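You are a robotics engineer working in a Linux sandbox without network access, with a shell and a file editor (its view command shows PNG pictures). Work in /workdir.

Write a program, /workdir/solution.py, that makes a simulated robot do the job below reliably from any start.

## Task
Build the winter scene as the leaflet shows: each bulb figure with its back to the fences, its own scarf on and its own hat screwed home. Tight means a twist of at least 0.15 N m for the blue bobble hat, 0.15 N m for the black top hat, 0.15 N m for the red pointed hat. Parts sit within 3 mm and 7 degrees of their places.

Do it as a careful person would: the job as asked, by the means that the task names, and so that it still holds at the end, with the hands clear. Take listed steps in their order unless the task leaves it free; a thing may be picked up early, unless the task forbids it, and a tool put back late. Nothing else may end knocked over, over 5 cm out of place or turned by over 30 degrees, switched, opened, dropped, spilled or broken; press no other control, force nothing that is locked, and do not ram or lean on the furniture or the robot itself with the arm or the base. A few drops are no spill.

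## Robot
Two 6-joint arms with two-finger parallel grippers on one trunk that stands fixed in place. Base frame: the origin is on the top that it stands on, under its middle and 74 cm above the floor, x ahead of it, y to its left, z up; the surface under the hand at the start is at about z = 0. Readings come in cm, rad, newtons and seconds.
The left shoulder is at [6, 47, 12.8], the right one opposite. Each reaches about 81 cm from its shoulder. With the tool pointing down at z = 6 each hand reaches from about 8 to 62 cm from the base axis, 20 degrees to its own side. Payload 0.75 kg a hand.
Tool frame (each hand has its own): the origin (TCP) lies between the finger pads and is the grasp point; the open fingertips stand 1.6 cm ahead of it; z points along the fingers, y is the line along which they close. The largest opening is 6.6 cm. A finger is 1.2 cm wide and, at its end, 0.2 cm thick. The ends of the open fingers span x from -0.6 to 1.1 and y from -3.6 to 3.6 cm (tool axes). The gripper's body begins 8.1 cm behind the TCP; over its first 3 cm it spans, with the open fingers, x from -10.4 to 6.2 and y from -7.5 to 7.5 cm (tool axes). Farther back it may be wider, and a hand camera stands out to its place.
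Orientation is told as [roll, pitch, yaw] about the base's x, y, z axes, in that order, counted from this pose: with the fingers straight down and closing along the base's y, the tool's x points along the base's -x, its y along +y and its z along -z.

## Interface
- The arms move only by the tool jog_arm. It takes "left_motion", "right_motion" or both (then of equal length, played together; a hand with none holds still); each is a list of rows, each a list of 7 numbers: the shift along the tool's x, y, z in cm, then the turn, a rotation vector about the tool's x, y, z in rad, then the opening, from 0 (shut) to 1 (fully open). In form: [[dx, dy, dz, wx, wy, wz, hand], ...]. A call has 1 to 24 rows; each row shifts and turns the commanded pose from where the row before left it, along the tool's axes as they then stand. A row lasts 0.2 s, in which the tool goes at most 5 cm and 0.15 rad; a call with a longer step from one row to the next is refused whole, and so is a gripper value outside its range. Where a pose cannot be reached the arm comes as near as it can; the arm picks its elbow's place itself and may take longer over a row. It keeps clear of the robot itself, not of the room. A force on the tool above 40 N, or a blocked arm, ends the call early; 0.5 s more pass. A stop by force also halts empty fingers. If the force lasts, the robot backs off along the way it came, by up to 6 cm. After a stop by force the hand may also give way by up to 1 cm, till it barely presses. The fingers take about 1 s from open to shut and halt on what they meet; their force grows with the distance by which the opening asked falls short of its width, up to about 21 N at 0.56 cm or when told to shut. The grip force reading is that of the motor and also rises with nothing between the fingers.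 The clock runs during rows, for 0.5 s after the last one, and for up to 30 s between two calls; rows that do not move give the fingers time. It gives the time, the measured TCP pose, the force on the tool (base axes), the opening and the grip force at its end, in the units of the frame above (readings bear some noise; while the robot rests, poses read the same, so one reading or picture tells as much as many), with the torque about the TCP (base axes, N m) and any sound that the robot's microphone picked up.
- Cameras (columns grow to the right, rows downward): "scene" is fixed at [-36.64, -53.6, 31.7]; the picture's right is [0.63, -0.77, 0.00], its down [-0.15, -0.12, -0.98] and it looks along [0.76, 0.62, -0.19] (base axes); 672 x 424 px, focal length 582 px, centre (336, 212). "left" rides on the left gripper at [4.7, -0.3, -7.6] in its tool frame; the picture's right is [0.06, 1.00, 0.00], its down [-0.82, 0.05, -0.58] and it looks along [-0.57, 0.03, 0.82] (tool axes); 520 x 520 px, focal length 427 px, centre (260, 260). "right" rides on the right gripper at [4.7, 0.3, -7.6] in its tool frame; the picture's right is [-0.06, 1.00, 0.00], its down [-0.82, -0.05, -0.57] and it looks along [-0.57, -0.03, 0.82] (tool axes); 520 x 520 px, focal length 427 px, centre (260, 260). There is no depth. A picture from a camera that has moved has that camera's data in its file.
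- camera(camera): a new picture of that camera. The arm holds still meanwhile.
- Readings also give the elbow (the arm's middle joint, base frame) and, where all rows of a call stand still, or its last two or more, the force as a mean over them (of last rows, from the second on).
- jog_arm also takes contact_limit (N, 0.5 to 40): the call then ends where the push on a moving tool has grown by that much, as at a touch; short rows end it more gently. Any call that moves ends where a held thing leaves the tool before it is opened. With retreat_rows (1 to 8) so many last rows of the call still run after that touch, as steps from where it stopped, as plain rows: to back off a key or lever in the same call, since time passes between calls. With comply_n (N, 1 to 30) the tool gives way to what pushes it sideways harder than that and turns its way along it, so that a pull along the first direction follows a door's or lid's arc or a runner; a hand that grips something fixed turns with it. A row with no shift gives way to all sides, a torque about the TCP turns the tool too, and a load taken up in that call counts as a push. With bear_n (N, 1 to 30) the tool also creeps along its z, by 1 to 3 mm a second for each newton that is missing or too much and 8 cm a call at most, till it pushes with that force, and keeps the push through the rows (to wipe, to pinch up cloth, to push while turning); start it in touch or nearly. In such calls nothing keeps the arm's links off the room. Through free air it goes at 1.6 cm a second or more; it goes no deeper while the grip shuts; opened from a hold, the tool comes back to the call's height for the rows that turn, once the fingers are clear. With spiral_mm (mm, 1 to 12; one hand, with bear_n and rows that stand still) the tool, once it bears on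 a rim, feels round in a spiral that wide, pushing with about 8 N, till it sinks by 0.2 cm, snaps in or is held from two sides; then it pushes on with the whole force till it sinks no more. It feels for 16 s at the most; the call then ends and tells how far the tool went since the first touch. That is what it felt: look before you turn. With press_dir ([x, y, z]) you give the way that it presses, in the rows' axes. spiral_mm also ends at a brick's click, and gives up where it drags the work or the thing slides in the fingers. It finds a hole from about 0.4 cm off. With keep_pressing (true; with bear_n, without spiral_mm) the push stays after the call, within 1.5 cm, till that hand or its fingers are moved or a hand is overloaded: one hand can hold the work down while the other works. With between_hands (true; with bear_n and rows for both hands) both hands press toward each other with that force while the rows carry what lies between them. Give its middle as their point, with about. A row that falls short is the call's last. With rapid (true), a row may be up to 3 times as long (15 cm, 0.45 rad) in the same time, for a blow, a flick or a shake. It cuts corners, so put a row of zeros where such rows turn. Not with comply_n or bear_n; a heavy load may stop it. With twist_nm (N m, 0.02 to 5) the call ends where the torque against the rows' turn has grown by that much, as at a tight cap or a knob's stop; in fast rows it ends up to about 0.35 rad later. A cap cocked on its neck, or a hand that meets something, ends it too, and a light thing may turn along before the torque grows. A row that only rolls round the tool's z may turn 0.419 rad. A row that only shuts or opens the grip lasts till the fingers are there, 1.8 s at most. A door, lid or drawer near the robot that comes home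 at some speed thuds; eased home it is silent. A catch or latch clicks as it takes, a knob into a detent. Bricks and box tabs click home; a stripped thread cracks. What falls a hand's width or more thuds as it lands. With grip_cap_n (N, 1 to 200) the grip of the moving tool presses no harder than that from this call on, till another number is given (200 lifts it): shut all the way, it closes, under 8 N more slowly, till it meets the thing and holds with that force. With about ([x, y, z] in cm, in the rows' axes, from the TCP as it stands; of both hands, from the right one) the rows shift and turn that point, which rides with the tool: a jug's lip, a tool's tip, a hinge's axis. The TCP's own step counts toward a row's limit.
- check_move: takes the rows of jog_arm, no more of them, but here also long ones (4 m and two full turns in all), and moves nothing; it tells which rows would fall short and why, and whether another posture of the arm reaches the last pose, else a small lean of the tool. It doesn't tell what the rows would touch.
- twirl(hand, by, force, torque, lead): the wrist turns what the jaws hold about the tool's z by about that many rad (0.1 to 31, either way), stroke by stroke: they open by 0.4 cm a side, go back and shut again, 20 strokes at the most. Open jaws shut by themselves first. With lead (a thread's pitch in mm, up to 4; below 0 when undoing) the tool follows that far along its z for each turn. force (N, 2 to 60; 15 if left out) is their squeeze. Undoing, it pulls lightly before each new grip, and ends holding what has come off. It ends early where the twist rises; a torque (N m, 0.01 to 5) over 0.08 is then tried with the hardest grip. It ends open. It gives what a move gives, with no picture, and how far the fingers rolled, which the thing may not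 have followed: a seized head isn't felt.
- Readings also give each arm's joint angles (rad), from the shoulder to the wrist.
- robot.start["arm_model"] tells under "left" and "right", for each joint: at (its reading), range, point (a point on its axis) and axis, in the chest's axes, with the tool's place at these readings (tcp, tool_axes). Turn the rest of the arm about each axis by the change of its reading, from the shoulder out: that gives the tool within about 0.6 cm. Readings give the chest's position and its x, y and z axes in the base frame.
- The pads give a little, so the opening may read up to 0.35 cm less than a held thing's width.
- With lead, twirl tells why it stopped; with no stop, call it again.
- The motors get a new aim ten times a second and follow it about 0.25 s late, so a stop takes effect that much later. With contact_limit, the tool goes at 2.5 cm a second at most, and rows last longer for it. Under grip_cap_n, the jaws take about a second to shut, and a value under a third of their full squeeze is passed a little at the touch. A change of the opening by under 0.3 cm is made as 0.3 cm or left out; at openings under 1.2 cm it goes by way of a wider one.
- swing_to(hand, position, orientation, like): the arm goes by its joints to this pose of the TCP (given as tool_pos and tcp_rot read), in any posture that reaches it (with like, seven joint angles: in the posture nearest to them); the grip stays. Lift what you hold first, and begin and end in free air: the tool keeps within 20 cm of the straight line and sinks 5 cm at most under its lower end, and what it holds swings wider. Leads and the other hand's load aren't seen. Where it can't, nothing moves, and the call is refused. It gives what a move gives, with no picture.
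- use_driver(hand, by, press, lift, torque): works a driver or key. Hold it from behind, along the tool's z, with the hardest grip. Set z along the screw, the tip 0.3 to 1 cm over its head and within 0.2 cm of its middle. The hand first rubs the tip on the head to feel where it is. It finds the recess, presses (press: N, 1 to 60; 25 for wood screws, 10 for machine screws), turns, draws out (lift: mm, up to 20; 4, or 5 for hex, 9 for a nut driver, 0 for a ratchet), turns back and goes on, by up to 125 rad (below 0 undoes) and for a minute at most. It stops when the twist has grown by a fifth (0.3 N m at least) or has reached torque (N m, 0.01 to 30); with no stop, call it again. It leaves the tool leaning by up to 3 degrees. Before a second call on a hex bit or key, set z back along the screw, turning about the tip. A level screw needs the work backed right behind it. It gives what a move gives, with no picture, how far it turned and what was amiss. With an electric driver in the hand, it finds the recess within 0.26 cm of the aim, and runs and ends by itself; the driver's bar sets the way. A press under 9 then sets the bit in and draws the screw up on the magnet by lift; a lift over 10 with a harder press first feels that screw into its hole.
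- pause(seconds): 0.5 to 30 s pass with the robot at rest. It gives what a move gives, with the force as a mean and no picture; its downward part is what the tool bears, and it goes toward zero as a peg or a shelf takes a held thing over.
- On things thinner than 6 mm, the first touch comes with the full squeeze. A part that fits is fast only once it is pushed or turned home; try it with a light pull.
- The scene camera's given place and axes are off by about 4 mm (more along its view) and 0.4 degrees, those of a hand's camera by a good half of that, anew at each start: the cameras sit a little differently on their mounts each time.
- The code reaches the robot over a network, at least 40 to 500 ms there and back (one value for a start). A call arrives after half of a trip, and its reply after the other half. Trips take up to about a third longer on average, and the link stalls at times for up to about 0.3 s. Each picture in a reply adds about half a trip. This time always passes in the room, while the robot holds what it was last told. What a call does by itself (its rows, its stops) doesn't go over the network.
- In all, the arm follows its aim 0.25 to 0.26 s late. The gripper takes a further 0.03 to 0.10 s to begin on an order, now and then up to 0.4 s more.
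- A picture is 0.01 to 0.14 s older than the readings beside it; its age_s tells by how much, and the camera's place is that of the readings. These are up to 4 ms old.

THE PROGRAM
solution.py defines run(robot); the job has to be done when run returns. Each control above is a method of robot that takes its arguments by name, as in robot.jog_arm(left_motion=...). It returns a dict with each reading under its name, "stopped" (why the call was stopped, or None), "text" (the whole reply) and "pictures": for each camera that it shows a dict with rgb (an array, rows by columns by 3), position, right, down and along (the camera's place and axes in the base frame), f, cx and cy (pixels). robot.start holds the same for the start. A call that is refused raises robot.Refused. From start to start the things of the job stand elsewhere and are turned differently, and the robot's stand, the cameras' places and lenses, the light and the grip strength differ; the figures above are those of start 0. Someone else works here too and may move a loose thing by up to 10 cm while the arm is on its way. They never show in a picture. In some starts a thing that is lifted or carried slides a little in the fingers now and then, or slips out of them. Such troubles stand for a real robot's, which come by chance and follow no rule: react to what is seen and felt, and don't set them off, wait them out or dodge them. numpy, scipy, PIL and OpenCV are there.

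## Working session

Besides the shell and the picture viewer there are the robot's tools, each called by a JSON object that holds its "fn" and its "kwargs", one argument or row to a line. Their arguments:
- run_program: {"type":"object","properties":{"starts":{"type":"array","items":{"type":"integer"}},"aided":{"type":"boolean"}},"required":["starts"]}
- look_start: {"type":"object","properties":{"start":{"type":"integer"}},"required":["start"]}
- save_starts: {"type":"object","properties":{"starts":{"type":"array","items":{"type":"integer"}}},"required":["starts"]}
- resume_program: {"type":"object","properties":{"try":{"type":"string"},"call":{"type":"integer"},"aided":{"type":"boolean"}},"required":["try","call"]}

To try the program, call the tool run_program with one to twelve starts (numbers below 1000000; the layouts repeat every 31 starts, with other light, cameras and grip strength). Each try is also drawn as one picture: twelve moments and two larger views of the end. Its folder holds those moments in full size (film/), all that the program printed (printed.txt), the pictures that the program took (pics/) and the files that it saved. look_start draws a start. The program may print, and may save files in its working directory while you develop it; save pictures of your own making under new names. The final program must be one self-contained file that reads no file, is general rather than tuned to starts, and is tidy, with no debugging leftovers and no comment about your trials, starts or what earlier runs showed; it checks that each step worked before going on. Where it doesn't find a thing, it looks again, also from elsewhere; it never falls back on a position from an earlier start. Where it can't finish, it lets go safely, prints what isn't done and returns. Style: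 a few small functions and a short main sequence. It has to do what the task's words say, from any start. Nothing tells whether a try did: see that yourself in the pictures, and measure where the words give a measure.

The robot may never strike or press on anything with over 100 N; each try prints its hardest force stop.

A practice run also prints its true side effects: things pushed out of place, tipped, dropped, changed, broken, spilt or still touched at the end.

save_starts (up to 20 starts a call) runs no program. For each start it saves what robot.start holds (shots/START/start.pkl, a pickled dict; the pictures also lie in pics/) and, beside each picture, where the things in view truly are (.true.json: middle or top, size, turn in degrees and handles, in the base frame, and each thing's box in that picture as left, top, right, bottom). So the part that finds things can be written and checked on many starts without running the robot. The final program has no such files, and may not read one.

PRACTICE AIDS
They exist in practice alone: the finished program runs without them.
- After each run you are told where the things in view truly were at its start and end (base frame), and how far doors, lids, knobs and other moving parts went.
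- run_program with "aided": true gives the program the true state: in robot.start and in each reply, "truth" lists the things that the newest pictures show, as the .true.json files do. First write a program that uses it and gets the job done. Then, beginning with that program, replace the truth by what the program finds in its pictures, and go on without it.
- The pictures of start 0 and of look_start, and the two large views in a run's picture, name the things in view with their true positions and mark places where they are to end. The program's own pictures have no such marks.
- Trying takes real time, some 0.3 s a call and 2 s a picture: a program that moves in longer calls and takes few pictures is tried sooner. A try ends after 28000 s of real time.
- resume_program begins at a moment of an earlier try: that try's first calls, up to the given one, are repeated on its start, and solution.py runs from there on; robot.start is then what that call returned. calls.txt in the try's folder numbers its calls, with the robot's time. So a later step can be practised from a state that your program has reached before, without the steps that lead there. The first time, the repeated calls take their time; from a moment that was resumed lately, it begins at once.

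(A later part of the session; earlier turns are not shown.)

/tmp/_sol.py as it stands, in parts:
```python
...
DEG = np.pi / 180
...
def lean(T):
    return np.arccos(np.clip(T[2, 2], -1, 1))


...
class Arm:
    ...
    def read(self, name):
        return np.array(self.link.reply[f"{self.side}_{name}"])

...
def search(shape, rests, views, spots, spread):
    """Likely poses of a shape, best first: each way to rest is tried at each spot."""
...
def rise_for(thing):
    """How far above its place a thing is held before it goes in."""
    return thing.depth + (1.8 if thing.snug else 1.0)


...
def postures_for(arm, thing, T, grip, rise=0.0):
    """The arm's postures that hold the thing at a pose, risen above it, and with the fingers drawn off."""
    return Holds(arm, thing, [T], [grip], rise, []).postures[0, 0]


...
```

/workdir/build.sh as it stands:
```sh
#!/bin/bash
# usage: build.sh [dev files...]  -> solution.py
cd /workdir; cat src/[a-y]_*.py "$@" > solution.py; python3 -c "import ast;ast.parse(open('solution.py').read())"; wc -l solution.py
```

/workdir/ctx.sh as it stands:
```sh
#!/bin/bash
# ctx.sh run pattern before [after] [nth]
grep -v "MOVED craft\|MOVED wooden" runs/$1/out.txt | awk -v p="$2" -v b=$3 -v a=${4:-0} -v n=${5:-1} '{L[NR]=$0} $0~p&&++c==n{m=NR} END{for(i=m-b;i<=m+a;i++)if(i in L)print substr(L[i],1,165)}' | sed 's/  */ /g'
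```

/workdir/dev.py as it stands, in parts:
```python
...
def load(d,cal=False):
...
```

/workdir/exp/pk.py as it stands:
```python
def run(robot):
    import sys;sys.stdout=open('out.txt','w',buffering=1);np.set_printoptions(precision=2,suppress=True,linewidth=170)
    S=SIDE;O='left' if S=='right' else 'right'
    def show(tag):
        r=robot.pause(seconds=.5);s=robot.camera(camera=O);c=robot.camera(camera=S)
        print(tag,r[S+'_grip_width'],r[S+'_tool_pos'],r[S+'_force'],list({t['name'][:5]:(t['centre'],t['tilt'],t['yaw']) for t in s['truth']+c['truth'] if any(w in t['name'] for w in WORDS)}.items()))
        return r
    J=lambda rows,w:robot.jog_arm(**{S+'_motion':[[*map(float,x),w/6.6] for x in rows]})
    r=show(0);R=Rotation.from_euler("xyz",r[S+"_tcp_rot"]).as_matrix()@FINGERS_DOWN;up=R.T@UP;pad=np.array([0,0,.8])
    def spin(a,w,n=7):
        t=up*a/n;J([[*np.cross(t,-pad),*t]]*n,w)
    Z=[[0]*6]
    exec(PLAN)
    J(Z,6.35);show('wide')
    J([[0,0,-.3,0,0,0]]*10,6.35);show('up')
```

```bash
cd /workdir && cat runs/085_start181/out.txt; ./ctx.sh 068_start132 "== bobble hat 2" 3 2;  ./ctx.sh 074_start168 "== pointed hat 2" 3 12; ./ctx.sh 062_start74 "== pointed hat 2" 3 8
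```

```text
0 3.37 [33.77, 3.85, 13.55] [-3.1, -5.4, -3.6] [('pengu', ([34.2, 3.6, 6.5], 0, 135.0)), ('blue ', ([34.2, 3.7, 13.1], 0, -88.0))]
open 3.96 [33.86, 3.9, 13.74] [-2.8, -4.7, -2.0] [('pengu', ([34.4, 3.6, 6.7], 1, 135.0)), ('blue ', ([34.5, 3.6, 13.3], 1, -88.0))]
spun cw 3.96 [34.16, 3.79, 14.32] [-6.6, -12.2, -2.9] [('pengu', ([34.3, 3.5, 6.5], 1, 134.0)), ('blue ', ([34.4, 3.4, 13.1], 1, -88.0))]
wide 6.36 [34.29, 3.92, 14.34] [2.3, 3.2, 2.6] [('pengu', ([34.2, 3.6, 6.5], 0, 134.0)), ('blue ', ([34.2, 3.6, 13.1], 0, -88.0))]
up 6.36 [33.55, 3.38, 15.57] [0.9, -0.1, -3.3] [('pengu', ([34.2, 3.6, 6.5], 0, 134.0)), ('blue ', ([34.2, 3.6, 13.1], 0, -88.0))]
 975 load [104, 105, 106] s0.56 n122 d[-0.07 -0.17 -0.08] t0.7 y-0.0 Tmm[0.3 0.1 0.2] tilt 0/0
 990 lineup 16s d[ 0.02 -0.05 -0.07] t0.1 y-0.0
 1002 home d[0.14 0.03 0.01] t0.5 y-0.1 [ 1.2 4.3 13.1] 3.34
 1008 == bobble hat 2 cpu118 real838 mem417 call481
 1017 near [107, 108] m1.02(l0.53 s0.55 n135) Terr[0.01 0.03 0.07] tilt 0/0 | d[ 0.05 -0.02 0.13] t0.6 y-0.8
 1030 last 109 m0.70(l0.29 s0.71 n87) [0.01 0.09 0.03] Terr[-0.06 0.12 -0.04] tilt 1/0
 2039 load [153, 154, 155] s0.61 n164 d[ 0.17 -0.12 -0.15] t2.5 y0.0 Tmm[-0.1 -0.4 -0.2] tilt 3/2
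 2051 lineup 12s d[ 0.07 -0.02 0.06] t0.6 y-0.1
 2067 home d[-0.03 -0.04 -0.07] t0.8 y-0.2 [-3.7 -2.9 4.4] 3.41
 2073 == pointed hat 2 cpu136 real1344 mem417 call838
 2081 near [156, 157] m1.15(l0.48 s0.66 n164) Terr[-0.04 0.1 -0.1 ] tilt 0/0 | d[-0.05 0.1 -0.03] t0.2 y6.9
 2094 last 158 m0.63(l0.28 s0.65 n81) [ 0.06 -0.01 0.03] Terr[-0.07 0.03 -0.04] tilt 0/0
 2104 ease True [0.22 0.2 0.36]
 2105 ease True [ 0.06 -0.05 -0.69]
 2108 shut 3 ['[0.22 0.2 0.36]', '[ 0.06 -0.05 -0.69]', '[-0.05 -0.2 0.06]'] 0.0
 2127 !!MOVED elf bulb [41.8, 4.0, 6.5] -2.0 0 -> [46.2, 21.2, 2.7] -89.0 98
 2127 !!MOVED purple scarf ring [41.8, 3.9, 7.4] 65.0 3 -> [43.8, 21.0, 2.8] -98.0 90
 2135 MISSED (0.0, 25.8, None, array([-2.8, 2.6, -0.9]), 159) want 3.35
Trying again: the fingers have missed the pointed hat.
 2142 review
 2170 near bobble hat [161, 162, 163, 164] m1.25(l0.59 s0.65 n237) Terr[0.06 0.03 0.01] tilt 0/0 | d[-0.02 -0.04 0.08] t0.0 y-0.0
 2170 near top hat [161, 162, 163, 164] m1.36(l0.51 s0.86 n301) Terr[ 0.03 0.09 -0. ] tilt 0/0 | d[-0.01 0.02 0.02] t0.0 y0.0
 1350 load [128, 129, 130] s0.48 n119 d[0.17 0.03 0.04] t1.2 y0.0 Tmm[ 1.5 -1.1 0.4] tilt 2/1
 1359 lineup 9s d[-0.05 -0.04 0.02] t0.4 y0.3
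 1371 home d[-0.2 0.09 -0.06] t1.2 y0.3 [-0.1 0.4 7. ] 3.33
 1374 == pointed hat 2 cpu149 real1086 mem417 call715
 1376 !!MOVED elf bulb [25.1, 8.4, 6.5] -165.0 0 -> [29.4, -0.8, 4.3] -162.0 110
 1376 !!MOVED purple scarf ring [25.2, 8.3, 7.4] 102.0 5 -> [30.5, -4.8, 2.8] 8.0 95
 1381 near [131, 132] m-0.14(l-0.19 s0.17 n42) Terr[-6.85 16.04 12.67] tilt 5/110 | d[-0.31 -0.37 0.56] t5.6 y-0.0
 1385 near [131, 132, 133] m-0.18(l-0.23 s0.15 n51) Terr[-6.39 15.21 11.95] tilt 10/110 | d[ 0.01 -0.21 -0.13] t9.8 y0.4
 1393 near [131, 132, 133, 134] m-0.15(l-0.23 s0.16 n70) Terr[-7.04 16.6 12.33] tilt 0/110 | d[-1.11 -0.41 0.2 ] t0.3 y-4.7
 1432 find pointed hat [135, 136, 137, 138, 139, 140, 141, 142] m-0.14(l-0.14 s0.00 n0) Terr[ 7.42 13.3 -0.62] tilt 109/110
 1524 find pointed hat 20 m0.49(l0.08 s0.41 n196) Terr[24.57 4.05 0.88] tilt 90/110
Trying again: the pointed hat is not found.
```

```bash
cd /workdir && for d in runs/0{62,68,73,74,82}_start*; do awk -v d=$d '/== /{th=$3" "$4" "$5} / plan /{pl=$4} / grasp /{g=$4} / home /{ if (th ~ /hat/) print substr(d,6), th, pl, g, $NF}' $d/out.txt; done > _w.txt; python3 - <<'EOF'
import collections
D=collections.defaultdict(list)
for l in open('/workdir/_w.txt'):
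    p=l.split();D[p[1],p[4]].append((float(p[5]),float(p[6])))
for k in sorted(D):print(k,' '.join('%.2f%s'%(a,'' if abs(a-b)<.035 else '>%.2f'%b) for a,b in sorted(D[k])))
EOF
grep "start74\|start181" _w.txt
```

```text
('bobble', 'p0') 3.31 3.31 3.34 3.36 3.36 3.40 3.47>3.35 3.47
('bobble', 'p10') 3.34 3.37 3.37 3.44 3.48
('bobble', 'p20') 3.33 3.33 3.34 3.35 3.35 3.35 3.35 3.37 3.38>3.33 3.41>3.35 3.42>3.36 3.46 3.47 3.47 3.48 3.48 3.49
('bobble', 'p30') 3.33 3.36 3.40 3.42 3.43>3.33 3.45>3.36 3.45 3.46 3.48
('bobble', 'p40') 3.35 3.38 3.44 3.45>3.33 3.46>3.41 3.48>3.37 3.48
('bobble', 'p50') 3.35>3.31 3.36 3.36 3.42 3.43 3.47>3.42
('pointed', 'p100') 3.42 3.50
('pointed', 'p20') 3.33 3.39>3.35
('pointed', 'p60') 3.35 3.36 3.40 3.40 3.40 3.41 3.41 3.42>3.33 3.42>3.37 3.42>3.38 3.42>3.38 3.42 3.43 3.43 3.45 3.48 3.50
('pointed', 'p70') 1.01 1.01 3.33 3.33 3.35>3.31 3.35 3.35 3.35 3.35 3.36 3.36 3.37 3.39 3.42 3.43>3.38 3.43>3.38 3.43 3.44>3.35 3.44>3.35 3.46 3.47>3.43 3.50 3.51
('pointed', 'p80') 3.37 3.39 3.42 3.43 3.43 3.44 3.44 3.45>3.33 3.45>3.34 3.45 3.48
('pointed', 'p90') 3.33 3.36 3.39
('top', 'p0') 3.32 3.32 3.33 3.33 3.33 3.34 3.35 3.38 3.46
('top', 'p10') 3.33 3.34 3.36 3.42>3.36 3.46
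('top', 'p20') 3.32 3.32 3.33 3.33 3.33 3.33 3.33 3.34 3.34 3.34 3.34 3.35 3.35 3.35 3.35 3.37 3.38 3.39>3.35 3.41>3.34 3.44>3.34 3.45 3.46 3.48>3.34 3.48>3.35 3.48 3.49
('top', 'p30') 3.31 3.33 3.33 3.36 3.39 3.44>3.35 3.45 3.46 3.47 3.50
('top', 'p50') 3.37 3.43
062_start74 bobble hat 1 p50 3.36 3.36
062_start74 top hat 1 p30 3.33 3.33
062_start74 pointed hat 1 p60 3.42 3.33
062_start74 pointed hat 5 p70 3.42 3.42
082_start181 bobble hat 1 p10 3.37 3.37
082_start181 top hat 1 p20 3.48 3.34
082_start181 pointed hat 1 p80 3.45 3.34
082_start181 pointed hat 2 p80 3.43 3.43
```

```bash
cd /workdir && cat > exp/r.py <<'EOF'
SIDE='right';WORDS=('bobble','penguin');PLAN="J([[*(-.7*up),0,0,0]],0);show('down');J(Z,4);show('open');J([[0,0,0,0,0,.05]]*7,4);show('rolled')"
EOF
./build.sh exp/pk.py exp/r.py; sed -n 710,716p runs/062_start74/calls.txt | tr '\n' ';'; ./ctx.sh 068_start132 "MOVED penguin" 14 0
```

```text
2215 solution.py
710 1368.8 s jog_arm;711 1369.8 s jog_arm;712 1370.7 s jog_arm;713 1371.7 s jog_arm;714 1372.7 s jog_arm;715 1374.3 s jog_arm;716 1375.7 s jog_arm; 930 plan right p0 @[0. 0. 1.6] in
 935 last 102 m0.60(l0.29 s0.61 n76) [0.05 0.08 0.02] Terr[-0.05 0.12 0.22] tilt 0/0
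 941 grasp right 3.34 [ 0.07 0. -0.02]
 975 base s0.66 n87 d[0.05 0.01 0.02] t0.2 y0.0
 975 load [104, 105, 106] s0.56 n122 d[-0.07 -0.17 -0.08] t0.7 y-0.0 Tmm[0.3 0.1 0.2] tilt 0/0
 990 lineup 16s d[ 0.02 -0.05 -0.07] t0.1 y-0.0
 1002 home d[0.14 0.03 0.01] t0.5 y-0.1 [ 1.2 4.3 13.1] 3.34
 1008 == bobble hat 2 cpu118 real838 mem417 call481
 1017 near [107, 108] m1.02(l0.53 s0.55 n135) Terr[0.01 0.03 0.07] tilt 0/0 | d[ 0.05 -0.02 0.13] t0.6 y-0.8
 1030 last 109 m0.70(l0.29 s0.71 n87) [0.01 0.09 0.03] Terr[-0.06 0.12 -0.04] tilt 1/0
 1142 turned 1.01 of 1.92 -> 12.5 right True [' w3.34 tq0.12', '! w3.34 tq-0.11']
 1157 !! stopped in row 22 (right hand): the held thing left the tool; [] [(array([ 1.2 , 0.45, 1.29, -0.06, 1.43, -0.41]), array([24., -3., 13.]), array([-0.7
Trying again: the fingers have slipped off the bobble hat.
 1166 review
 1172 !!MOVED penguin bulb [23.4, -2.8, 6.5] 20.0 0 -> [23.4, -1.8, 6.7] 19.0 11
```

{"fn": "resume_program", "kwargs": {
  "try": "082_start181",
  "call": 449,
  "aided": true
}}

```text
start 181: the program ran to its end; ended at 882 s after 23 calls; force stops 0; side effects: none; picture: runs/086_start181/film.png
truly, at the start (base frame, cm): pale blue plaque middle [25.9, 8.0, 0.9], turned 135.0 degrees; penguin bulb middle [39.4, 37.9, 6.6], turned -91.0 degrees; yellow scarf ring middle [26.0, -30.3, 2.0], turned 90.0 degrees; snowman bulb middle [39.2, 30.4, 6.6], turned -1.0 degrees; elf bulb middle [39.6, 45.4, 6.6], turned -91.0 degrees; wooden fir tree middle [30.6, 46.1, 5.7], turned 89.0 degrees; craft stick fence middle [23.5, 44.3, 4.0], turned -91.0 degrees; wooden fir tree middle [30.2, 30.1, 5.7], turned 89.0 degrees; craft stick fence middle [23.3, 32.3, 4.0], turned -91.0 degrees; blue bobble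 hat middle [44.1, -26.5, 3.1], turned 2.0 degrees; black top hat middle [34.6, -23.2, 2.5], turned -137.0 degrees; red pointed hat middle [43.2, -19.1, 2.2], turned -65.0 degrees; hat board middle [32.0, -22.5, 0.8], turned -90.0 degrees; winter scene leaflet middle [58.0, 7.5, 13.3], turned -90.0 degrees; figure board middle [32.4, 38.0, 1.2], turned -91.0 degrees
truly, at the end (base frame, cm): pale blue plaque middle [25.9, 8.0, 0.9], turned 135.0 degrees; penguin bulb middle [34.2, 3.5, 6.5], turned 136.0 degrees; yellow scarf ring middle [34.2, 3.6, 7.4], turned -58.0 degrees; snowman bulb middle [27.9, 10.0, 6.5], turned 135.0 degrees; red scarf ring middle [27.9, 10.0, 7.4], turned 59.0 degrees; elf bulb middle [21.6, 16.4, 6.5], turned 135.0 degrees; purple scarf ring middle [21.5, 16.3, 7.4], turned 95.0 degrees; wooden fir tree middle [30.6, 46.1, 5.7], turned 89.0 degrees; craft stick fence middle [23.5, 44.3, 4.0], turned -91.0 degrees; wooden fir tree middle [30.2, 30.1, 5.7], turned 89.0 degrees; craft stick fence middle [23.2, 32.3, 4.0], turned -91.0 degrees; blue bobble hat middle [34.2, 3.5, 13.1], turned -87.0 degrees; black top hat middle [34.6, -23.2, 2.5], turned -137.0 degrees; red pointed hat middle [43.2, -19.1, 2.2], turned -65.0 degrees; winter scene leaflet middle [58.0, 7.5, 13.3], turned -90.0 degrees; hat board middle [32.0, -22.5, 0.8], turned -90.0 degrees
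```

```bash
cd /workdir && cat runs/086_start181/out.txt
```

```text
0 3.37 [33.77, 3.85, 13.55] [-3.1, -5.4, -3.6] [('pengu', ([34.2, 3.6, 6.5], 0, 135.0)), ('blue ', ([34.2, 3.7, 13.1], 0, -88.0))]
down 3.34 [33.92, 4.13, 13.53] [2.7, 6.2, 4.8] [('pengu', ([34.3, 3.8, 6.5], 2, 135.0)), ('blue ', ([34.4, 4.0, 13.1], 2, -87.0))]
open 3.96 [33.94, 4.1, 13.46] [2.6, 7.1, 3.6] [('pengu', ([34.2, 3.5, 6.5], 0, 136.0)), ('blue ', ([34.2, 3.5, 13.1], 0, -87.0))]
rolled 3.96 [33.97, 4.02, 13.38] [0.5, -0.4, 0.5] [('pengu', ([34.2, 3.5, 6.5], 0, 136.0)), ('blue ', ([34.2, 3.5, 13.1], 0, -87.0))]
wide 6.36 [33.95, 4.11, 13.24] [2.3, 3.9, 1.5] [('pengu', ([34.2, 3.5, 6.5], 0, 136.0)), ('blue ', ([34.2, 3.5, 13.1], 0, -87.0))]
up 6.36 [33.5, 3.21, 14.93] [0.3, -0.2, -3.7] [('pengu', ([34.2, 3.5, 6.5], 0, 136.0)), ('blue ', ([34.2, 3.5, 13.1], 0, -87.0))]
```

```bash
cd /workdir && cat > exp/r.py <<'EOF'
SIDE='right';WORDS=('pointed','elf');PLAN="J(Z,3.95);show('open');J([[0,0,0,0,0,.04]]*7,3.95);show('rolled')"
EOF
./build.sh exp/pk.py exp/r.py
```

```text
2215 solution.py
```

{"fn": "resume_program", "kwargs": {
  "try": "062_start74",
  "call": 713,
  "aided": true
}}

```text
start 74: the program ran to its end; ended at 1385 s after 19 calls; force stops 0; side effects: none; picture: runs/087_start74/film.png
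truly, at the start (base frame, cm): pale blue plaque middle [34.6, 8.1, 0.9], turned -164.0 degrees; penguin bulb middle [44.0, 37.5, 6.6], turned -90.0 degrees; yellow scarf ring middle [31.0, -30.3, 2.0], turned 90.0 degrees; snowman bulb middle [44.0, 30.0, 6.6], turned 0.0 degrees; red scarf ring middle [31.0, -14.7, 2.0], turned 90.0 degrees; elf bulb middle [44.0, 45.0, 6.6], turned -90.0 degrees; purple scarf ring middle [31.0, -22.5, 2.0], turned 90.0 degrees; wooden fir tree middle [36.6, 33.2, 5.7], turned 118.0 degrees; wooden fir tree middle [28.2, 17.3, 1.8], turned -93.0 degrees; craft stick fence middle [28.0, 31.5, 4.0], turned -90.0 degrees; blue bobble hat middle [51.4, -29.4, 2.8], turned -7.0 degrees; black top hat middle [41.3, -22.7, 2.5], turned 138.0 degrees; red pointed hat middle [48.4, -15.2, 2.2], turned 14.0 degrees; hat board middle [37.0, -22.5, 0.8], turned -90.0 degrees; figure board middle [37.0, 37.5, 1.2], turned -90.0 degrees; winter scene leaflet middle [62.7, 8.3, 13.3], turned -91.0 degrees
truly, at the end (base frame, cm): pale blue plaque middle [34.6, 8.1, 0.9], turned -165.0 degrees; penguin bulb middle [42.5, 13.2, 6.5], turned -167.0 degrees; yellow scarf ring middle [42.5, 13.2, 7.4], turned 49.0 degrees; snowman bulb middle [33.8, 10.8, 6.5], turned -165.0 degrees; red scarf ring middle [33.7, 10.8, 7.4], turned 92.0 degrees; elf bulb middle [25.2, 8.5, 6.5], turned -165.0 degrees; purple scarf ring middle [25.2, 8.5, 7.4], turned 102.0 degrees; wooden fir tree middle [36.6, 33.2, 5.7], turned 118.0 degrees; craft stick fence middle [27.9, 43.5, 4.0], turned -90.0 degrees; wooden fir tree middle [28.2, 17.3, 1.8], turned -93.0 degrees; craft stick fence middle [28.0, 31.5, 4.0], turned -90.0 degrees; blue bobble hat middle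 [42.5, 13.2, 12.4], turned 79.0 degrees; black top hat middle [33.8, 10.8, 11.8], turned 41.0 degrees; red pointed hat middle [25.2, 8.5, 13.9], turned -163.0 degrees; hat board middle [37.0, -22.5, 0.8], turned -90.0 degrees; figure board middle [37.0, 37.5, 1.2], turned -90.0 degrees
```

```bash
cd /workdir && cat runs/087_start74/out.txt
```

```text
0 3.33 [25.68, 8.11, 12.69] [-3.7, -4.2, -0.5] [('elf b', ([25.2, 8.5, 6.5], 0, -165.0)), ('red p', ([25.2, 8.5, 14.0], 0, -163.0))]
open 3.95 [25.79, 8.22, 12.74] [-1.2, -2.0, -0.2] [('elf b', ([25.3, 8.6, 6.7], 2, -165.0)), ('red p', ([25.5, 8.7, 14.1], 2, -163.0))]
rolled 3.95 [25.81, 8.25, 12.8] [-2.1, -4.0, 0.7] [('elf b', ([25.2, 8.5, 6.5], 0, -165.0)), ('red p', ([25.2, 8.5, 13.9], 0, -163.0))]
wide 6.33 [25.77, 8.27, 12.87] [-3.9, -5.2, 1.0] [('elf b', ([25.2, 8.5, 6.5], 0, -165.0)), ('red p', ([25.2, 8.5, 13.9], 0, -163.0))]
up 6.33 [27.01, 6.31, 13.47] [6.5, 7.2, -3.1] [('elf b', ([25.2, 8.5, 6.5], 0, -165.0)), ('red p', ([25.2, 8.5, 13.9], 0, -163.0))]
```

```bash
cd /workdir && cat src/g_find.py
```

```text
# ---------------------------------------------------------------- finding things

RANDOM = np.random.default_rng(1)


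def likeness(shape, poses, views, count=100, edge=1.0):
    """For each pose, up to 1: how well the shape's paints fill its outline in the views, and end there.

    Each view comes with a mask of what counts in it.
    """
    points, paints = (column[:, :1 + (edge > 0), :count] for column in shape.looks)
    R, p = poses[:, :3, :3], poses[:, :3, 3]
    middles, total, seen = R @ shape.middle + p, np.zeros(len(poses)), np.zeros(len(poses))
    for view, mask in views:
        k = np.flatnonzero(view.shows(middles) & (length(middles - view.eye) < 50 + shape.radius))
        side = (np.einsum("hi,hij->hj", view.eye - middles[k], R[k]) @ SIDES.T).argmax(1)
        cells = view.cells(points[side] @ R[k, None].swapaxes(2, 3) + p[k, None, None])
        counts = mask.take(cells)
        odds = view.odds.take(cells + paints[side] * mask.size) / np.float32(100)
        inside, beside = (odds[:, 0] * counts[:, 0]).mean(1), (np.maximum(odds[:, -1], 0) * counts[:, -1]).sum(1)
        share = counts[:, 0].mean(1)
        total[k] += np.maximum(inside - edge * share * (beside + 2) / (counts[:, -1].sum(1) + 4), -0.3)
        seen[k] += share
    return total / (seen + 1.2) - 0.3 * np.exp(-3 * seen)


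def jostled(poses, shape, spread):
    """The poses, each tilted, turned and moved at random about the shape's middle."""
    steps = RANDOM.normal(size=(len(poses), 6)) * spread
    moved = poses.copy()
    moved[:, :3, :3] = Rotation.from_rotvec(steps[:, :3]).as_matrix() @ poses[:, :3, :3]
    moved[:, :3, 3] += steps[:, 3:] + (poses - moved)[:, :3, :3] @ shape.middle
    return moved


def climb(shape, poses, views, spread, tries, count):
    """Each pose replaced by the likeliest of some near it; best first, with their likenesses."""
    around = np.array([poses] + [jostled(poses, shape, spread) for _ in range(tries)])
    scores = likeness(shape, around.reshape(-1, 4, 4), views, count).reshape(tries + 1, -1)
    order = np.argsort(-scores.max(0))
    return around[scores.argmax(0)[order], order], scores.max(0)[order]


def distinct(shape, poses, count, apart):
    """The first poses that differ from one another in place or in the way that they point."""
    marks = np.c_[poses[:, :3, :3] @ shape.middle + poses[:, :3, 3], 2 * apart * poses[:, :3, 2]]
    return poses[np.sort(np.unique(np.round(marks / apart), axis=0, return_index=True)[1])[:count]]


def scattered(shape, poses, count):
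    """The first poses, of which only a small share may come from any one part of the table."""
    parts = np.round((poses[:, :2, :3] @ shape.middle + poses[:, :2, 3]) / 7) @ [1, 100]
    order = np.argsort(parts, kind="stable")
    rank = np.arange(len(order)) - np.searchsorted(parts[order], parts[order])
    return poses[np.sort(order[rank < 2 + count // 12])[:count]]


def search(shape, rests, views, spots, spread):
    """Likely poses of a shape, best first: each way to rest is tried at each spot."""
    poses = np.repeat(rests, len(spots), 0)
    poses[:, :3, 3] += np.tile(spots, (len(rests), 1))
    scores = np.concatenate([likeness(shape, some, views, 10, 0) for some in np.array_split(poses, 1 + len(poses) // 9000)])
    poses = poses[np.argsort(-scores)[:60000]]
    for kept, tries, count, size in ((3000, 1, 20, 1), (500, 6, 30, 1), (150, 10, 50, 0.8), (50, 16, 100, 0.6),
                                     (20, 30, 100, 0.4), (14, 30, 100, 0.3), (12, 30, 100, 0.2)):
        poses = scattered(shape, distinct(shape, poses, None, 2 * spread[3] / size ** 0.5), kept)
        poses, _ = climb(shape, poses, views, size * spread, tries, count)
    return poses


def resting(shape, tilts, turns, rolls=(0,)):
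    """Poses of the shape at these angles in degrees, with its middle over the origin and its lowest point at z = 0."""
    poses = []
    for turn, tilt, roll in grid(turns, tilts, rolls) * DEG:
        R = rot_z(turn) @ rot_x(tilt) @ rot_z(roll)
        poses.append(pose(R, [*-(R @ shape.middle)[:2], -(shape.points @ R[2]).min()]))
    return poses


def face_scores(shape, T, views, others):
    """For each of the FACINGS: how plainly the pictures show a figure's marks there, set off from what lies beside them."""
    scores, apart = np.zeros(len(FACINGS)), wrap(FACINGS - FACINGS[:, None])
    for view, (belt, wide, change) in itertools.product(views, shape.marks):
        points = carry(T, belt.reshape(-1, 3))
        outward = unit(points - carry(T, (0, 0, 4.4 if belt[0, 1, 2] < 7 else 7.8)))
        weight = np.clip(3 * (unit(view.eye - points) * outward).sum(1) - 0.6, 0, 1) * view.shows(points)
        weight[weight > 0] *= ~hidden(view.eye, points[weight > 0], [(shape, T), *others, *view.robot], 0.1)
        tone = np.log(sample(view.image, view.pixels(points), 0) + 10) @ change / (change @ change)
        inner, outer = min(2 * wide, 0.25), 0.2
        windows = np.array([[np.abs(side * apart - wide + inner / 2 + 0.01) < inner / 2,
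                             np.abs(side * apart - wide - outer / 2 - 0.02) < outer / 2] for side in (-1, 1)])
        seen, sums = (windows @ v.reshape(-1, 3).mean(1) / windows.sum(-1) for v in (weight, weight * tone))
        tones = np.where(seen > 0.2, sums / (seen + 1e-9), np.nan)
        steps = (np.minimum if wide < 0.3 else np.fmin)(*(tones[:, 0] - tones[:, 1]))
        scores += np.nan_to_num(seen.min(1).mean(0) * np.clip(steps, -0.1, 1))
    return scores


def facing_from(scores):
    """The turn that brings a figure's front to its marks, and whether they show; if not, the likeliest quarter turn."""
    facing = FACINGS[scores.argmax()]
    if scores.max() - scores[np.abs(wrap(FACINGS - facing)) > 35 * DEG].max() > 0.4:
        return facing, True
    quarters = np.arange(4) * np.pi / 2
    return max(quarters, key=lambda turn: scores[np.abs(wrap(FACINGS - turn)) < 7 * DEG].max() + 0.3 * (turn == 0)), False


def resting_fit(shape, T, masked, others):
    """The fit of a thing that rests near this pose; one that is nearly upright is taken to be quite so, if that fits."""
    views = [view for view, _ in masked if view.shows(carry(T, shape.middle)[None])[0]]
    views = sorted(views, key=lambda view: length(view.eye - T[:3, 3]))[:5]
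    if not views:
        return Fit(T, np.zeros((6, 6)), 0, 0)
    T = fit_outline(shape, T, views, doubt(0.2, 0.5), others, (8, 6, 4, 3, 2)).pose
    upright = pose(rot_z(heading(T)), carry(T, shape.middle)) @ shift(*-shape.middle)
    starts = [(upright, 1e-4)] * int(lean(T) < 5 * DEG) + [(T, 0.05)] * int(lean(T) > 2.5 * DEG)
    facing, face_seen = facing_from(face_scores(shape, starts[0][0], views, others))
    fit = max((fit_outline(shape, S @ pose(rot_z(facing)), views, doubt(0.07, 0.2, tilt), others, (4, 3, 2, 2)) for S, tilt in starts),
              key=lambda fit: fit.support + 0.06 * (lean(fit.pose) < DEG))
    fit.face_seen = face_seen
    fit.likeness = likeness(shape, fit.pose[None], masked)[0]
    return fit


def best_fit(thing, poses, masked, others):
    """The best of the fits that start from these poses; one at a tilt that the thing seldom has counts for less."""
    def worth(fit):
        return fit.merit - 0.15 * (np.abs(lean(fit.pose) / DEG - np.array([0, *thing.tilts])).min() > 6)

    return max((resting_fit(thing.shape, T, masked, others) for T in poses), key=worth)


def find(thing, views, others, near=None, reach=15.0):
    """The fit of a thing at its likeliest pose on the table; the other pieces are known to be something else."""
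    shape, step = thing.shape, 1.4 if near is None else 0.8
    spots = grid(np.arange(8, 70, step), np.arange(-54, 62, step), (0.2, 1.1))
    if near is not None:
        spots = spots[length(spots[:, :2] - near[:2]) < reach]
    rolls = thing.turns[:2 if shape.marks else 1]
    rests = resting(shape, (0,), thing.turns) + resting(shape, thing.tilts, range(0, 360, 30), rolls)
    masks = [(shape, T) for shape, T in others if shape not in (PLAQUE, FIGURE_BOARD, HAT_BOARD, WALLS)]
    masked = [(view, view.unexplained(masks + view.robot)) for view in views]
    poses = search(shape, rests, masked, spots, np.array([0.08, 0.08, 0.15, 0.4, 0.4, 0.4]) * (step / 1.4) ** 0.5)
    return best_fit(thing, distinct(shape, poses, 6, 1.2), masked, others)


def poses_near(shape, guess, masked, turn, move):
    """The guess, and the likeliest poses that are about this far from it."""
    spread = np.array([turn, turn, turn / 2, move, move, move])
    poses = np.r_[[guess], jostled(np.array([guess] * 7), shape, spread)]
    for size in (0.7, 0.5, 0.35, 0.2):
        poses, _ = climb(shape, poses, masked, size * spread, 20, 100)
    return [guess, *distinct(shape, poses, 2, 1)]


def masks_for(thing, T, views, others):
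    """The views, each with a mask that leaves out the robot and the things that stand in front of this one."""
    def in_front(view):
        far = length(view.eye - carry(T, thing.shape.middle))
        return [(shape, S) for shape, S in others if shape.radius < 10 and length((S - T)[:2, 3]) > 2
                and length(view.eye - carry(S, shape.middle)) < far]

    return [(view, view.unexplained(in_front(view) + view.robot[1:3])) for view in views]


def find_near(thing, views, others):
    """The fit of a thing that rests about where it is thought to be."""
    masked = masks_for(thing, thing.pose, views, others)
    poses = poses_near(thing.shape, thing.pose, masked, 0.1, 0.5)
    if thing.shape is FENCE:
        poses += [T @ slip for T in poses[:2] for slip in (shift(x=-1.6), shift(x=1.6), pose(rot_x(np.pi), (0, 0, 7.4)))]
    return best_fit(thing, poses, masked, others)


class Ground:
    """The table from above, in cells of 1 cm: where it looks bare and where it looks like wood."""
    CORNER, SIZE = np.array([6, -58]), (78, 124)

    def __init__(self, views):
        self.bare, self.wood = self.looks(views, "table", 0), self.looks(views, "wood", 0.8)
        self.room = cv2.distanceTransform((cv2.blur(self.bare, (2, 2)) > 0.1).astype(np.uint8), cv2.DIST_L2, 0)

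    def looks(self, views, paint, height):
        cells = grid(*map(np.arange, self.SIZE), (height,)) + [*self.CORNER, 0]
        total, count = np.zeros((2, len(cells)), np.float32)
        for view in views:
            k = np.flatnonzero(view.shows(cells) & (length(cells - view.eye) < 60))
            k = k[~hidden(view.eye, cells[k], view.robot)]
            total[k] += view.paint(PAINT[paint], view.pixels(cells[k]))
            count[k] += 1
        return (total / np.maximum(count, 1)).reshape(self.SIZE)

    def find_patch(self, image, half, turns):
        """The pose of the rectangle that best covers a patch of the image, which is then wiped from it."""
        best = (-np.inf,)
        for turn in np.array(turns) * DEG:
            outside = (np.abs(grid(*[np.arange(-30, 31)] * 2) @ rot_z(turn)[:2, :2]) - half).max(1).reshape(61, 61)
            template = (np.clip(-2 * outside, -1, 1) * (outside < 3)).astype(np.float32)
            _, score, _, (j, i) = cv2.minMaxLoc(cv2.filter2D(image, -1, template, borderType=cv2.BORDER_CONSTANT))
            best = max(best, (score, turn, i, j))
        T = pose(rot_z(best[1]), (*(self.CORNER + best[2:]), 0))
        self.wipe(image, T, half)
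        return T

    def wipe(self, image, T, half):
        corners = carry(T, grid((-1, 1), (-1, 1), (0,)) * [*half, 0])[:, :2] - self.CORNER
        cv2.fillConvexPoly(image, cv2.convexHull(np.round(corners[:, ::-1]).astype(np.int32)), 0)

    def furniture(self, views, scarves):
        """The figure board, the hat board, on whose rails the scarves lie, and the leaflet and walls beyond them."""
        def fits(shape, T):
            near = sorted(views, key=lambda view: length(view.eye + 30 * view.pose[:3, 2] - T[:3, 3]))[:8]
            return [fit_outline(shape, T @ pose(rot_z(k * np.pi / 2)), near, doubt(0.05, 1, 0.001, 0.02), (), (9, 6, 4, 2))
                    for k in range(4)]

        wood, covered = np.maximum(self.wood, 0) - np.maximum(self.bare, 0), np.maximum(0.1 - self.bare, 0)
        hats, figures = sorted((self.find_patch(wood, (12, 13), range(0, 180, 2)) for _ in range(2)),
                               key=lambda T: length(T[:3, 3] - scarves))
        figures = max(fits(FIGURE_BOARD, figures), key=lambda fit: fit.support).pose
        hats = max(fits(HAT_BOARD, hats), key=lambda fit: fit.support - length(carry(fit.pose, (0, -6, 2)) - scarves) / 50).pose
        behind = np.abs(grid(*map(np.arange, self.SIZE)) + self.CORNER - (figures + hats)[:2, 3] / 2 - (26, 0)) < (13, 27)
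        covered *= behind.all(1).reshape(self.SIZE)
        leaflet = self.find_patch(covered.clip(0, 0.2), LEAFLET.half[:2], range(60, 121, 3))
        return [(FIGURE_BOARD, figures), (HAT_BOARD, hats), (LEAFLET, leaflet), (WALLS, shift(*(figures + hats)[:3, 3] / 2))]

    def free_spots(self, radius):
        """Points on bare table with this much room around them."""
        return np.c_[np.argwhere(self.room > radius) + self.CORNER, np.zeros((self.room > radius).sum())]
```

```bash
cd /workdir && cat > _b.py <<'EOF'
import pickle,re,glob,sys,collections,numpy as np
rows=[]
for d in sorted(sum((glob.glob(f'runs/{n}_start*') for n in sys.argv[1:]),[])):
    R=[];f=open(d+'/log.pkl','rb')
    try:
        while 1:r=pickle.load(f);R.append({s:r['read'][s+'_joint angles'] for s in r['loads']})
    except EOFError:pass
    L=open(d+'/out.txt').read().split('\n');th=None
    for i,l in enumerate(L):
        m=re.search(r'== (.*?) \d+ cpu',l)
        if m:th=m[1].split()[-1]
        m=re.search(r'load \[.*?(\d+)\]',l)
        if m and 'base' in L[i-1]:
            nxt=next((x for x in L[i+1:i+12] if re.search('BLOCKED|NOT HOME| home |Trying| load ',x)),'')
            if ' load ' in nxt or not R[int(m[1])]:continue
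            q=list(R[int(m[1])].values())[0];rows.append((th if th in('hat','scarf','tree','fence') else 'figure',q[3],' home ' in nxt))
for k in('figure','scarf','hat','fence','tree'):
    print(k,[(lo,'%d/%d'%(sum(r[2] for r in rows if r[0]==k and lo<=r[1]<hi),sum(r[0]==k and lo<=r[1]<hi for r in rows))) for lo,hi in zip((0,.55,.7,.9,1.2,1.6),(.55,.7,.9,1.2,1.6,3))])
s=pickle.load(open(d+'/start.pkl','rb'));m=s['arm_model']['left'];u=np.array(m['point'][3])-m['point'][1];print('crook',np.arctan2(np.hypot(*u[:2]),u[2])*np.sign(u[0])-m['at'][1])
EOF
python3 _b.py 068 073 074 082; ./ctx.sh 082_start182 "== top hat" 0 40 | grep -v "near\|last" | cut -c1-130
```

```text
figure [(0, '0/4'), (0.55, '1/6'), (0.7, '18/31'), (0.9, '40/55'), (1.2, '59/79'), (1.6, '27/32')]
scarf [(0, '0/0'), (0.55, '4/4'), (0.7, '69/83'), (0.9, '30/31'), (1.2, '14/15'), (1.6, '15/15')]
hat [(0, '1/3'), (0.55, '1/1'), (0.7, '49/56'), (0.9, '34/39'), (1.2, '22/24'), (1.6, '22/22')]
fence [(0, '0/0'), (0.55, '0/0'), (0.7, '10/13'), (0.9, '11/11'), (1.2, '28/31'), (1.6, '37/38')]
tree [(0, '1/3'), (0.55, '3/6'), (0.7, '11/24'), (0.9, '21/41'), (1.2, '14/19'), (1.6, '33/45')]
crook 0.19596464299044286
 1536 == top hat 1 cpu135 real1358 mem417 call621
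 1546 find top hat [138, 139] m0.94(l0.44 s0.63 n117) Terr[-0.48 -0.03 -0.08] tilt 0/0
 1546 plan right p20 @[0. 0. 1.8] in
 1565 grasp right 3.34 [0.06 0. 0.15]
 1592 base s0.80 n77 d[0.02 0.03 0.01] t0.3 y-0.0
 1592 load [142, 143, 144] s0.51 n90 d[-0.05 0.06 0.05] t7.6 y0.0 Tmm[0.1 0.1 1.1] tilt 8/4
 1599 !! [' row 2 (row 2: the arm is stretched; short by 0.5 cm and 0.0 rad)'] [(array([ 1.07, 0.92, 0.27, 0.04, 1.69, -2.79]), ar
Trying again: the right arm does not bring the top hat over its place.
 1618 ease True [ 0.33 -0.18 -0.47]
 1644 base s0.52 n81 d[ 0.32 -0.08 -0.01] t0.2 y0.1
 1644 load [146, 147, 148] s0.60 n112 d[ 0.07 -0.01 -0.16] t1.1 y0.0 Tmm[-2.5 1. 0.3] tilt 1/2
 1647 !! [' row 1 (row 1: the arm is stretched; short by 1.4 cm and 0.0 rad)'] [(array([ 1.06, 1.01, 0.2 , 0.05, 1.72, -2.82]), ar
Trying again: the right arm does not bring the top hat over its place.
 1674 ease True [ 0.43 -0.23 0.93]
 1680 !!MOVED red scarf ring [34.9, 6.8, 7.5] 73.0 7 -> [34.9, 7.2, 7.4] 73.0 4
 1692 base s0.67 n145 d[-0.33 -0. 0.01] t0.7 y0.0
 1692 load [150, 151, 152] s0.55 n88 d[-0.02 -0.04 0.21] t2.8 y-0.0 Tmm[-0.3 0. 1.4] tilt 2/2
 1696 !! [' row 1 (row 1: the arm is stretched; short by 1.0 cm and 0.0 rad)'] [(array([ 1.06, 0.93, 0.26, 0.06, 1.71, -2.83]), ar
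Trying again: the right arm does not bring the top hat over its place.
 1696 put_away
 1696 set_down
 1724 load [153, 154, 155] s0.70 n120 d[ 0.13 0.24 -0.17] t1.4 y-0.0 Tmm[ 0.2 -0.1 0.3] tilt 1/2
 1739 home d[-0.2 -0.07 0.09] t0.6 y0.2 [-0.5 -2.8 8.2] 3.34
 1758 review
 1783 == red scarf 3 cpu153 real1552 mem417 call718
 1796 == pointed hat 1 cpu154 real1559 mem417 call723
 1808 plan right p70 @[0. 0. 1.7] in
 1832 grasp right 3.43 [0.11 0. 0.03]
 1862 base s0.70 n102 d[0.11 0.13 0.02] t0.3 y-0.0
 1862 load [167, 168, 169] s0.56 n149 d[ 0.11 0.07 -0.04] t0.1 y-0.0 Tmm[ 0.7 -0.4 -0.8] tilt 0/2
 1874 lineup 12s d[-0.01 0.03 0.2 ] t0.2 y0.1
 1891 home d[-0.21 -0.1 -0.07] t1.0 y0.5 [2. 1.6 5.4] 3.38
 1898 == pointed hat 2 cpu158 real1623 mem417 call769
```

```bash
cd /workdir && cat _p1.py | head -50; nproc
```

```text
from dev import *
seed=int(sys.argv[2]) if len(sys.argv)>2 else 0
for n in eval(sys.argv[1]):
    sc=truth_scene(n,seed);out=[];t0=time.time()
    s0=plaque_slack(sc,sc.plaque.pose);T=better_plaque_pose(sc)
    if T is not None:out.append('plaque %.2f>%.2f by %s %.0f'%(s0,plaque_slack(sc,T),(T-sc.plaque.pose)[:2,3].round(1),wrap(heading(T)-heading(sc.plaque.pose))/DEG));sc.plaque.pose=T
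    elif s0<.085:out.append('PLAQUE STUCK %.2f'%s0)
    for step in sc.steps:
        for th in step*2:
            if th.placed:continue
            if th.pose is None:th.pose=th.places()[0];th.placed=True;continue
            s=''
            try:
                for k in range(4):
                    t=time.time();M=plan_moves(sc,th)
                    for m in M:
                        th.pose=m.end;p=carry(inv(m.grip),PAD*UP)
                        s+=' %s%.0f'%(m.arm.side[0],180-lean(m.grip)/DEG)+('@%.1f,%.1f'%(p[0],p[2]) if length(p-th.pinches[0].point)>.1 else '')+('' if m.last else '>%s%s'%('L'*int(lean(m.end)>1),m.end[:3,3].round()))
                    s+=' (%.0fs)'%(time.time()-t) if time.time()-t>3 else ''
                    if m.last:th.pose=th.pose@shift(z=-th.thread);th.placed=True;break
                if k or len(M)>1 or lean(m.grip)<135*DEG:out.append(th.name+s)
            except Trouble as e:out.append(th.name+s+' FAIL(%.0fs)'%(time.time()-t))
    print(n,' | '.join(out),'%.0fs'%(time.time()-t0),flush=True)
2
```

```bash
cd /workdir && ./build.sh src/z_main.py >/dev/null; python3 - <<'EOF'
s=open('/workdir/_p1.py').read()
s=s.replace("if m.last:th.pose=","if m.last:b=postures_for(m.arm,th,m.end,m.grip,rise_for(th))[:2,2].min();s+=' BEND%.2f'%b if b<.7 else ''\n                    if m.last:th.pose=")
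s=s.replace("if k or len(M)>1 or lean(m.grip)<135*DEG:","if k or len(M)>1 or 'BEND' in s:")
open('/workdir/_p1.py','w').write(s)
EOF
head -5 dev.py; (timeout 500 python3 _p1.py "range(0,31,2)" > _pa.txt & timeout 500 python3 _p1.py "range(1,31,2)" > _pb.txt; wait); cat _pa.txt _pb.txt | sort -n > _p_old.txt; grep -o "[a-z]* [a-z]* [^|]*BEND[0-9.]*" _p_old.txt | cut -c1-70 | tr '\n' ';'; echo; echo table $(grep -o ">" _p_old.txt | wc -l) fail $(grep -c FAIL _p_old.txt) lines $(wc -l < _p_old.txt)
```

```text
import glob,pickle,sys,time,json,os
import numpy as np
src=''.join(open(f).read() for f in sorted(glob.glob('/workdir/src/[a-y]_*.py')))
open('/tmp/_sol.py','w').write(src)
exec(compile(src,'/tmp/_sol.py','exec'))
 left fence l0@-1.4,5.0 BEND0.67; right fence l0@-1.4,5.0 BEND0.69; yellow scarf r50@-0.0,1.1 BEND0.63; bobble hat r50 BEND0.69; purple scarf r30@-0.0,1.1 BEND0.56; bobble hat r40 BEND0.63; right fence l0@-1.4,5.0 BEND0.70; left fence l0@-3.1,5.0 BEND0.52;
table 29 fail 1 lines 31
```

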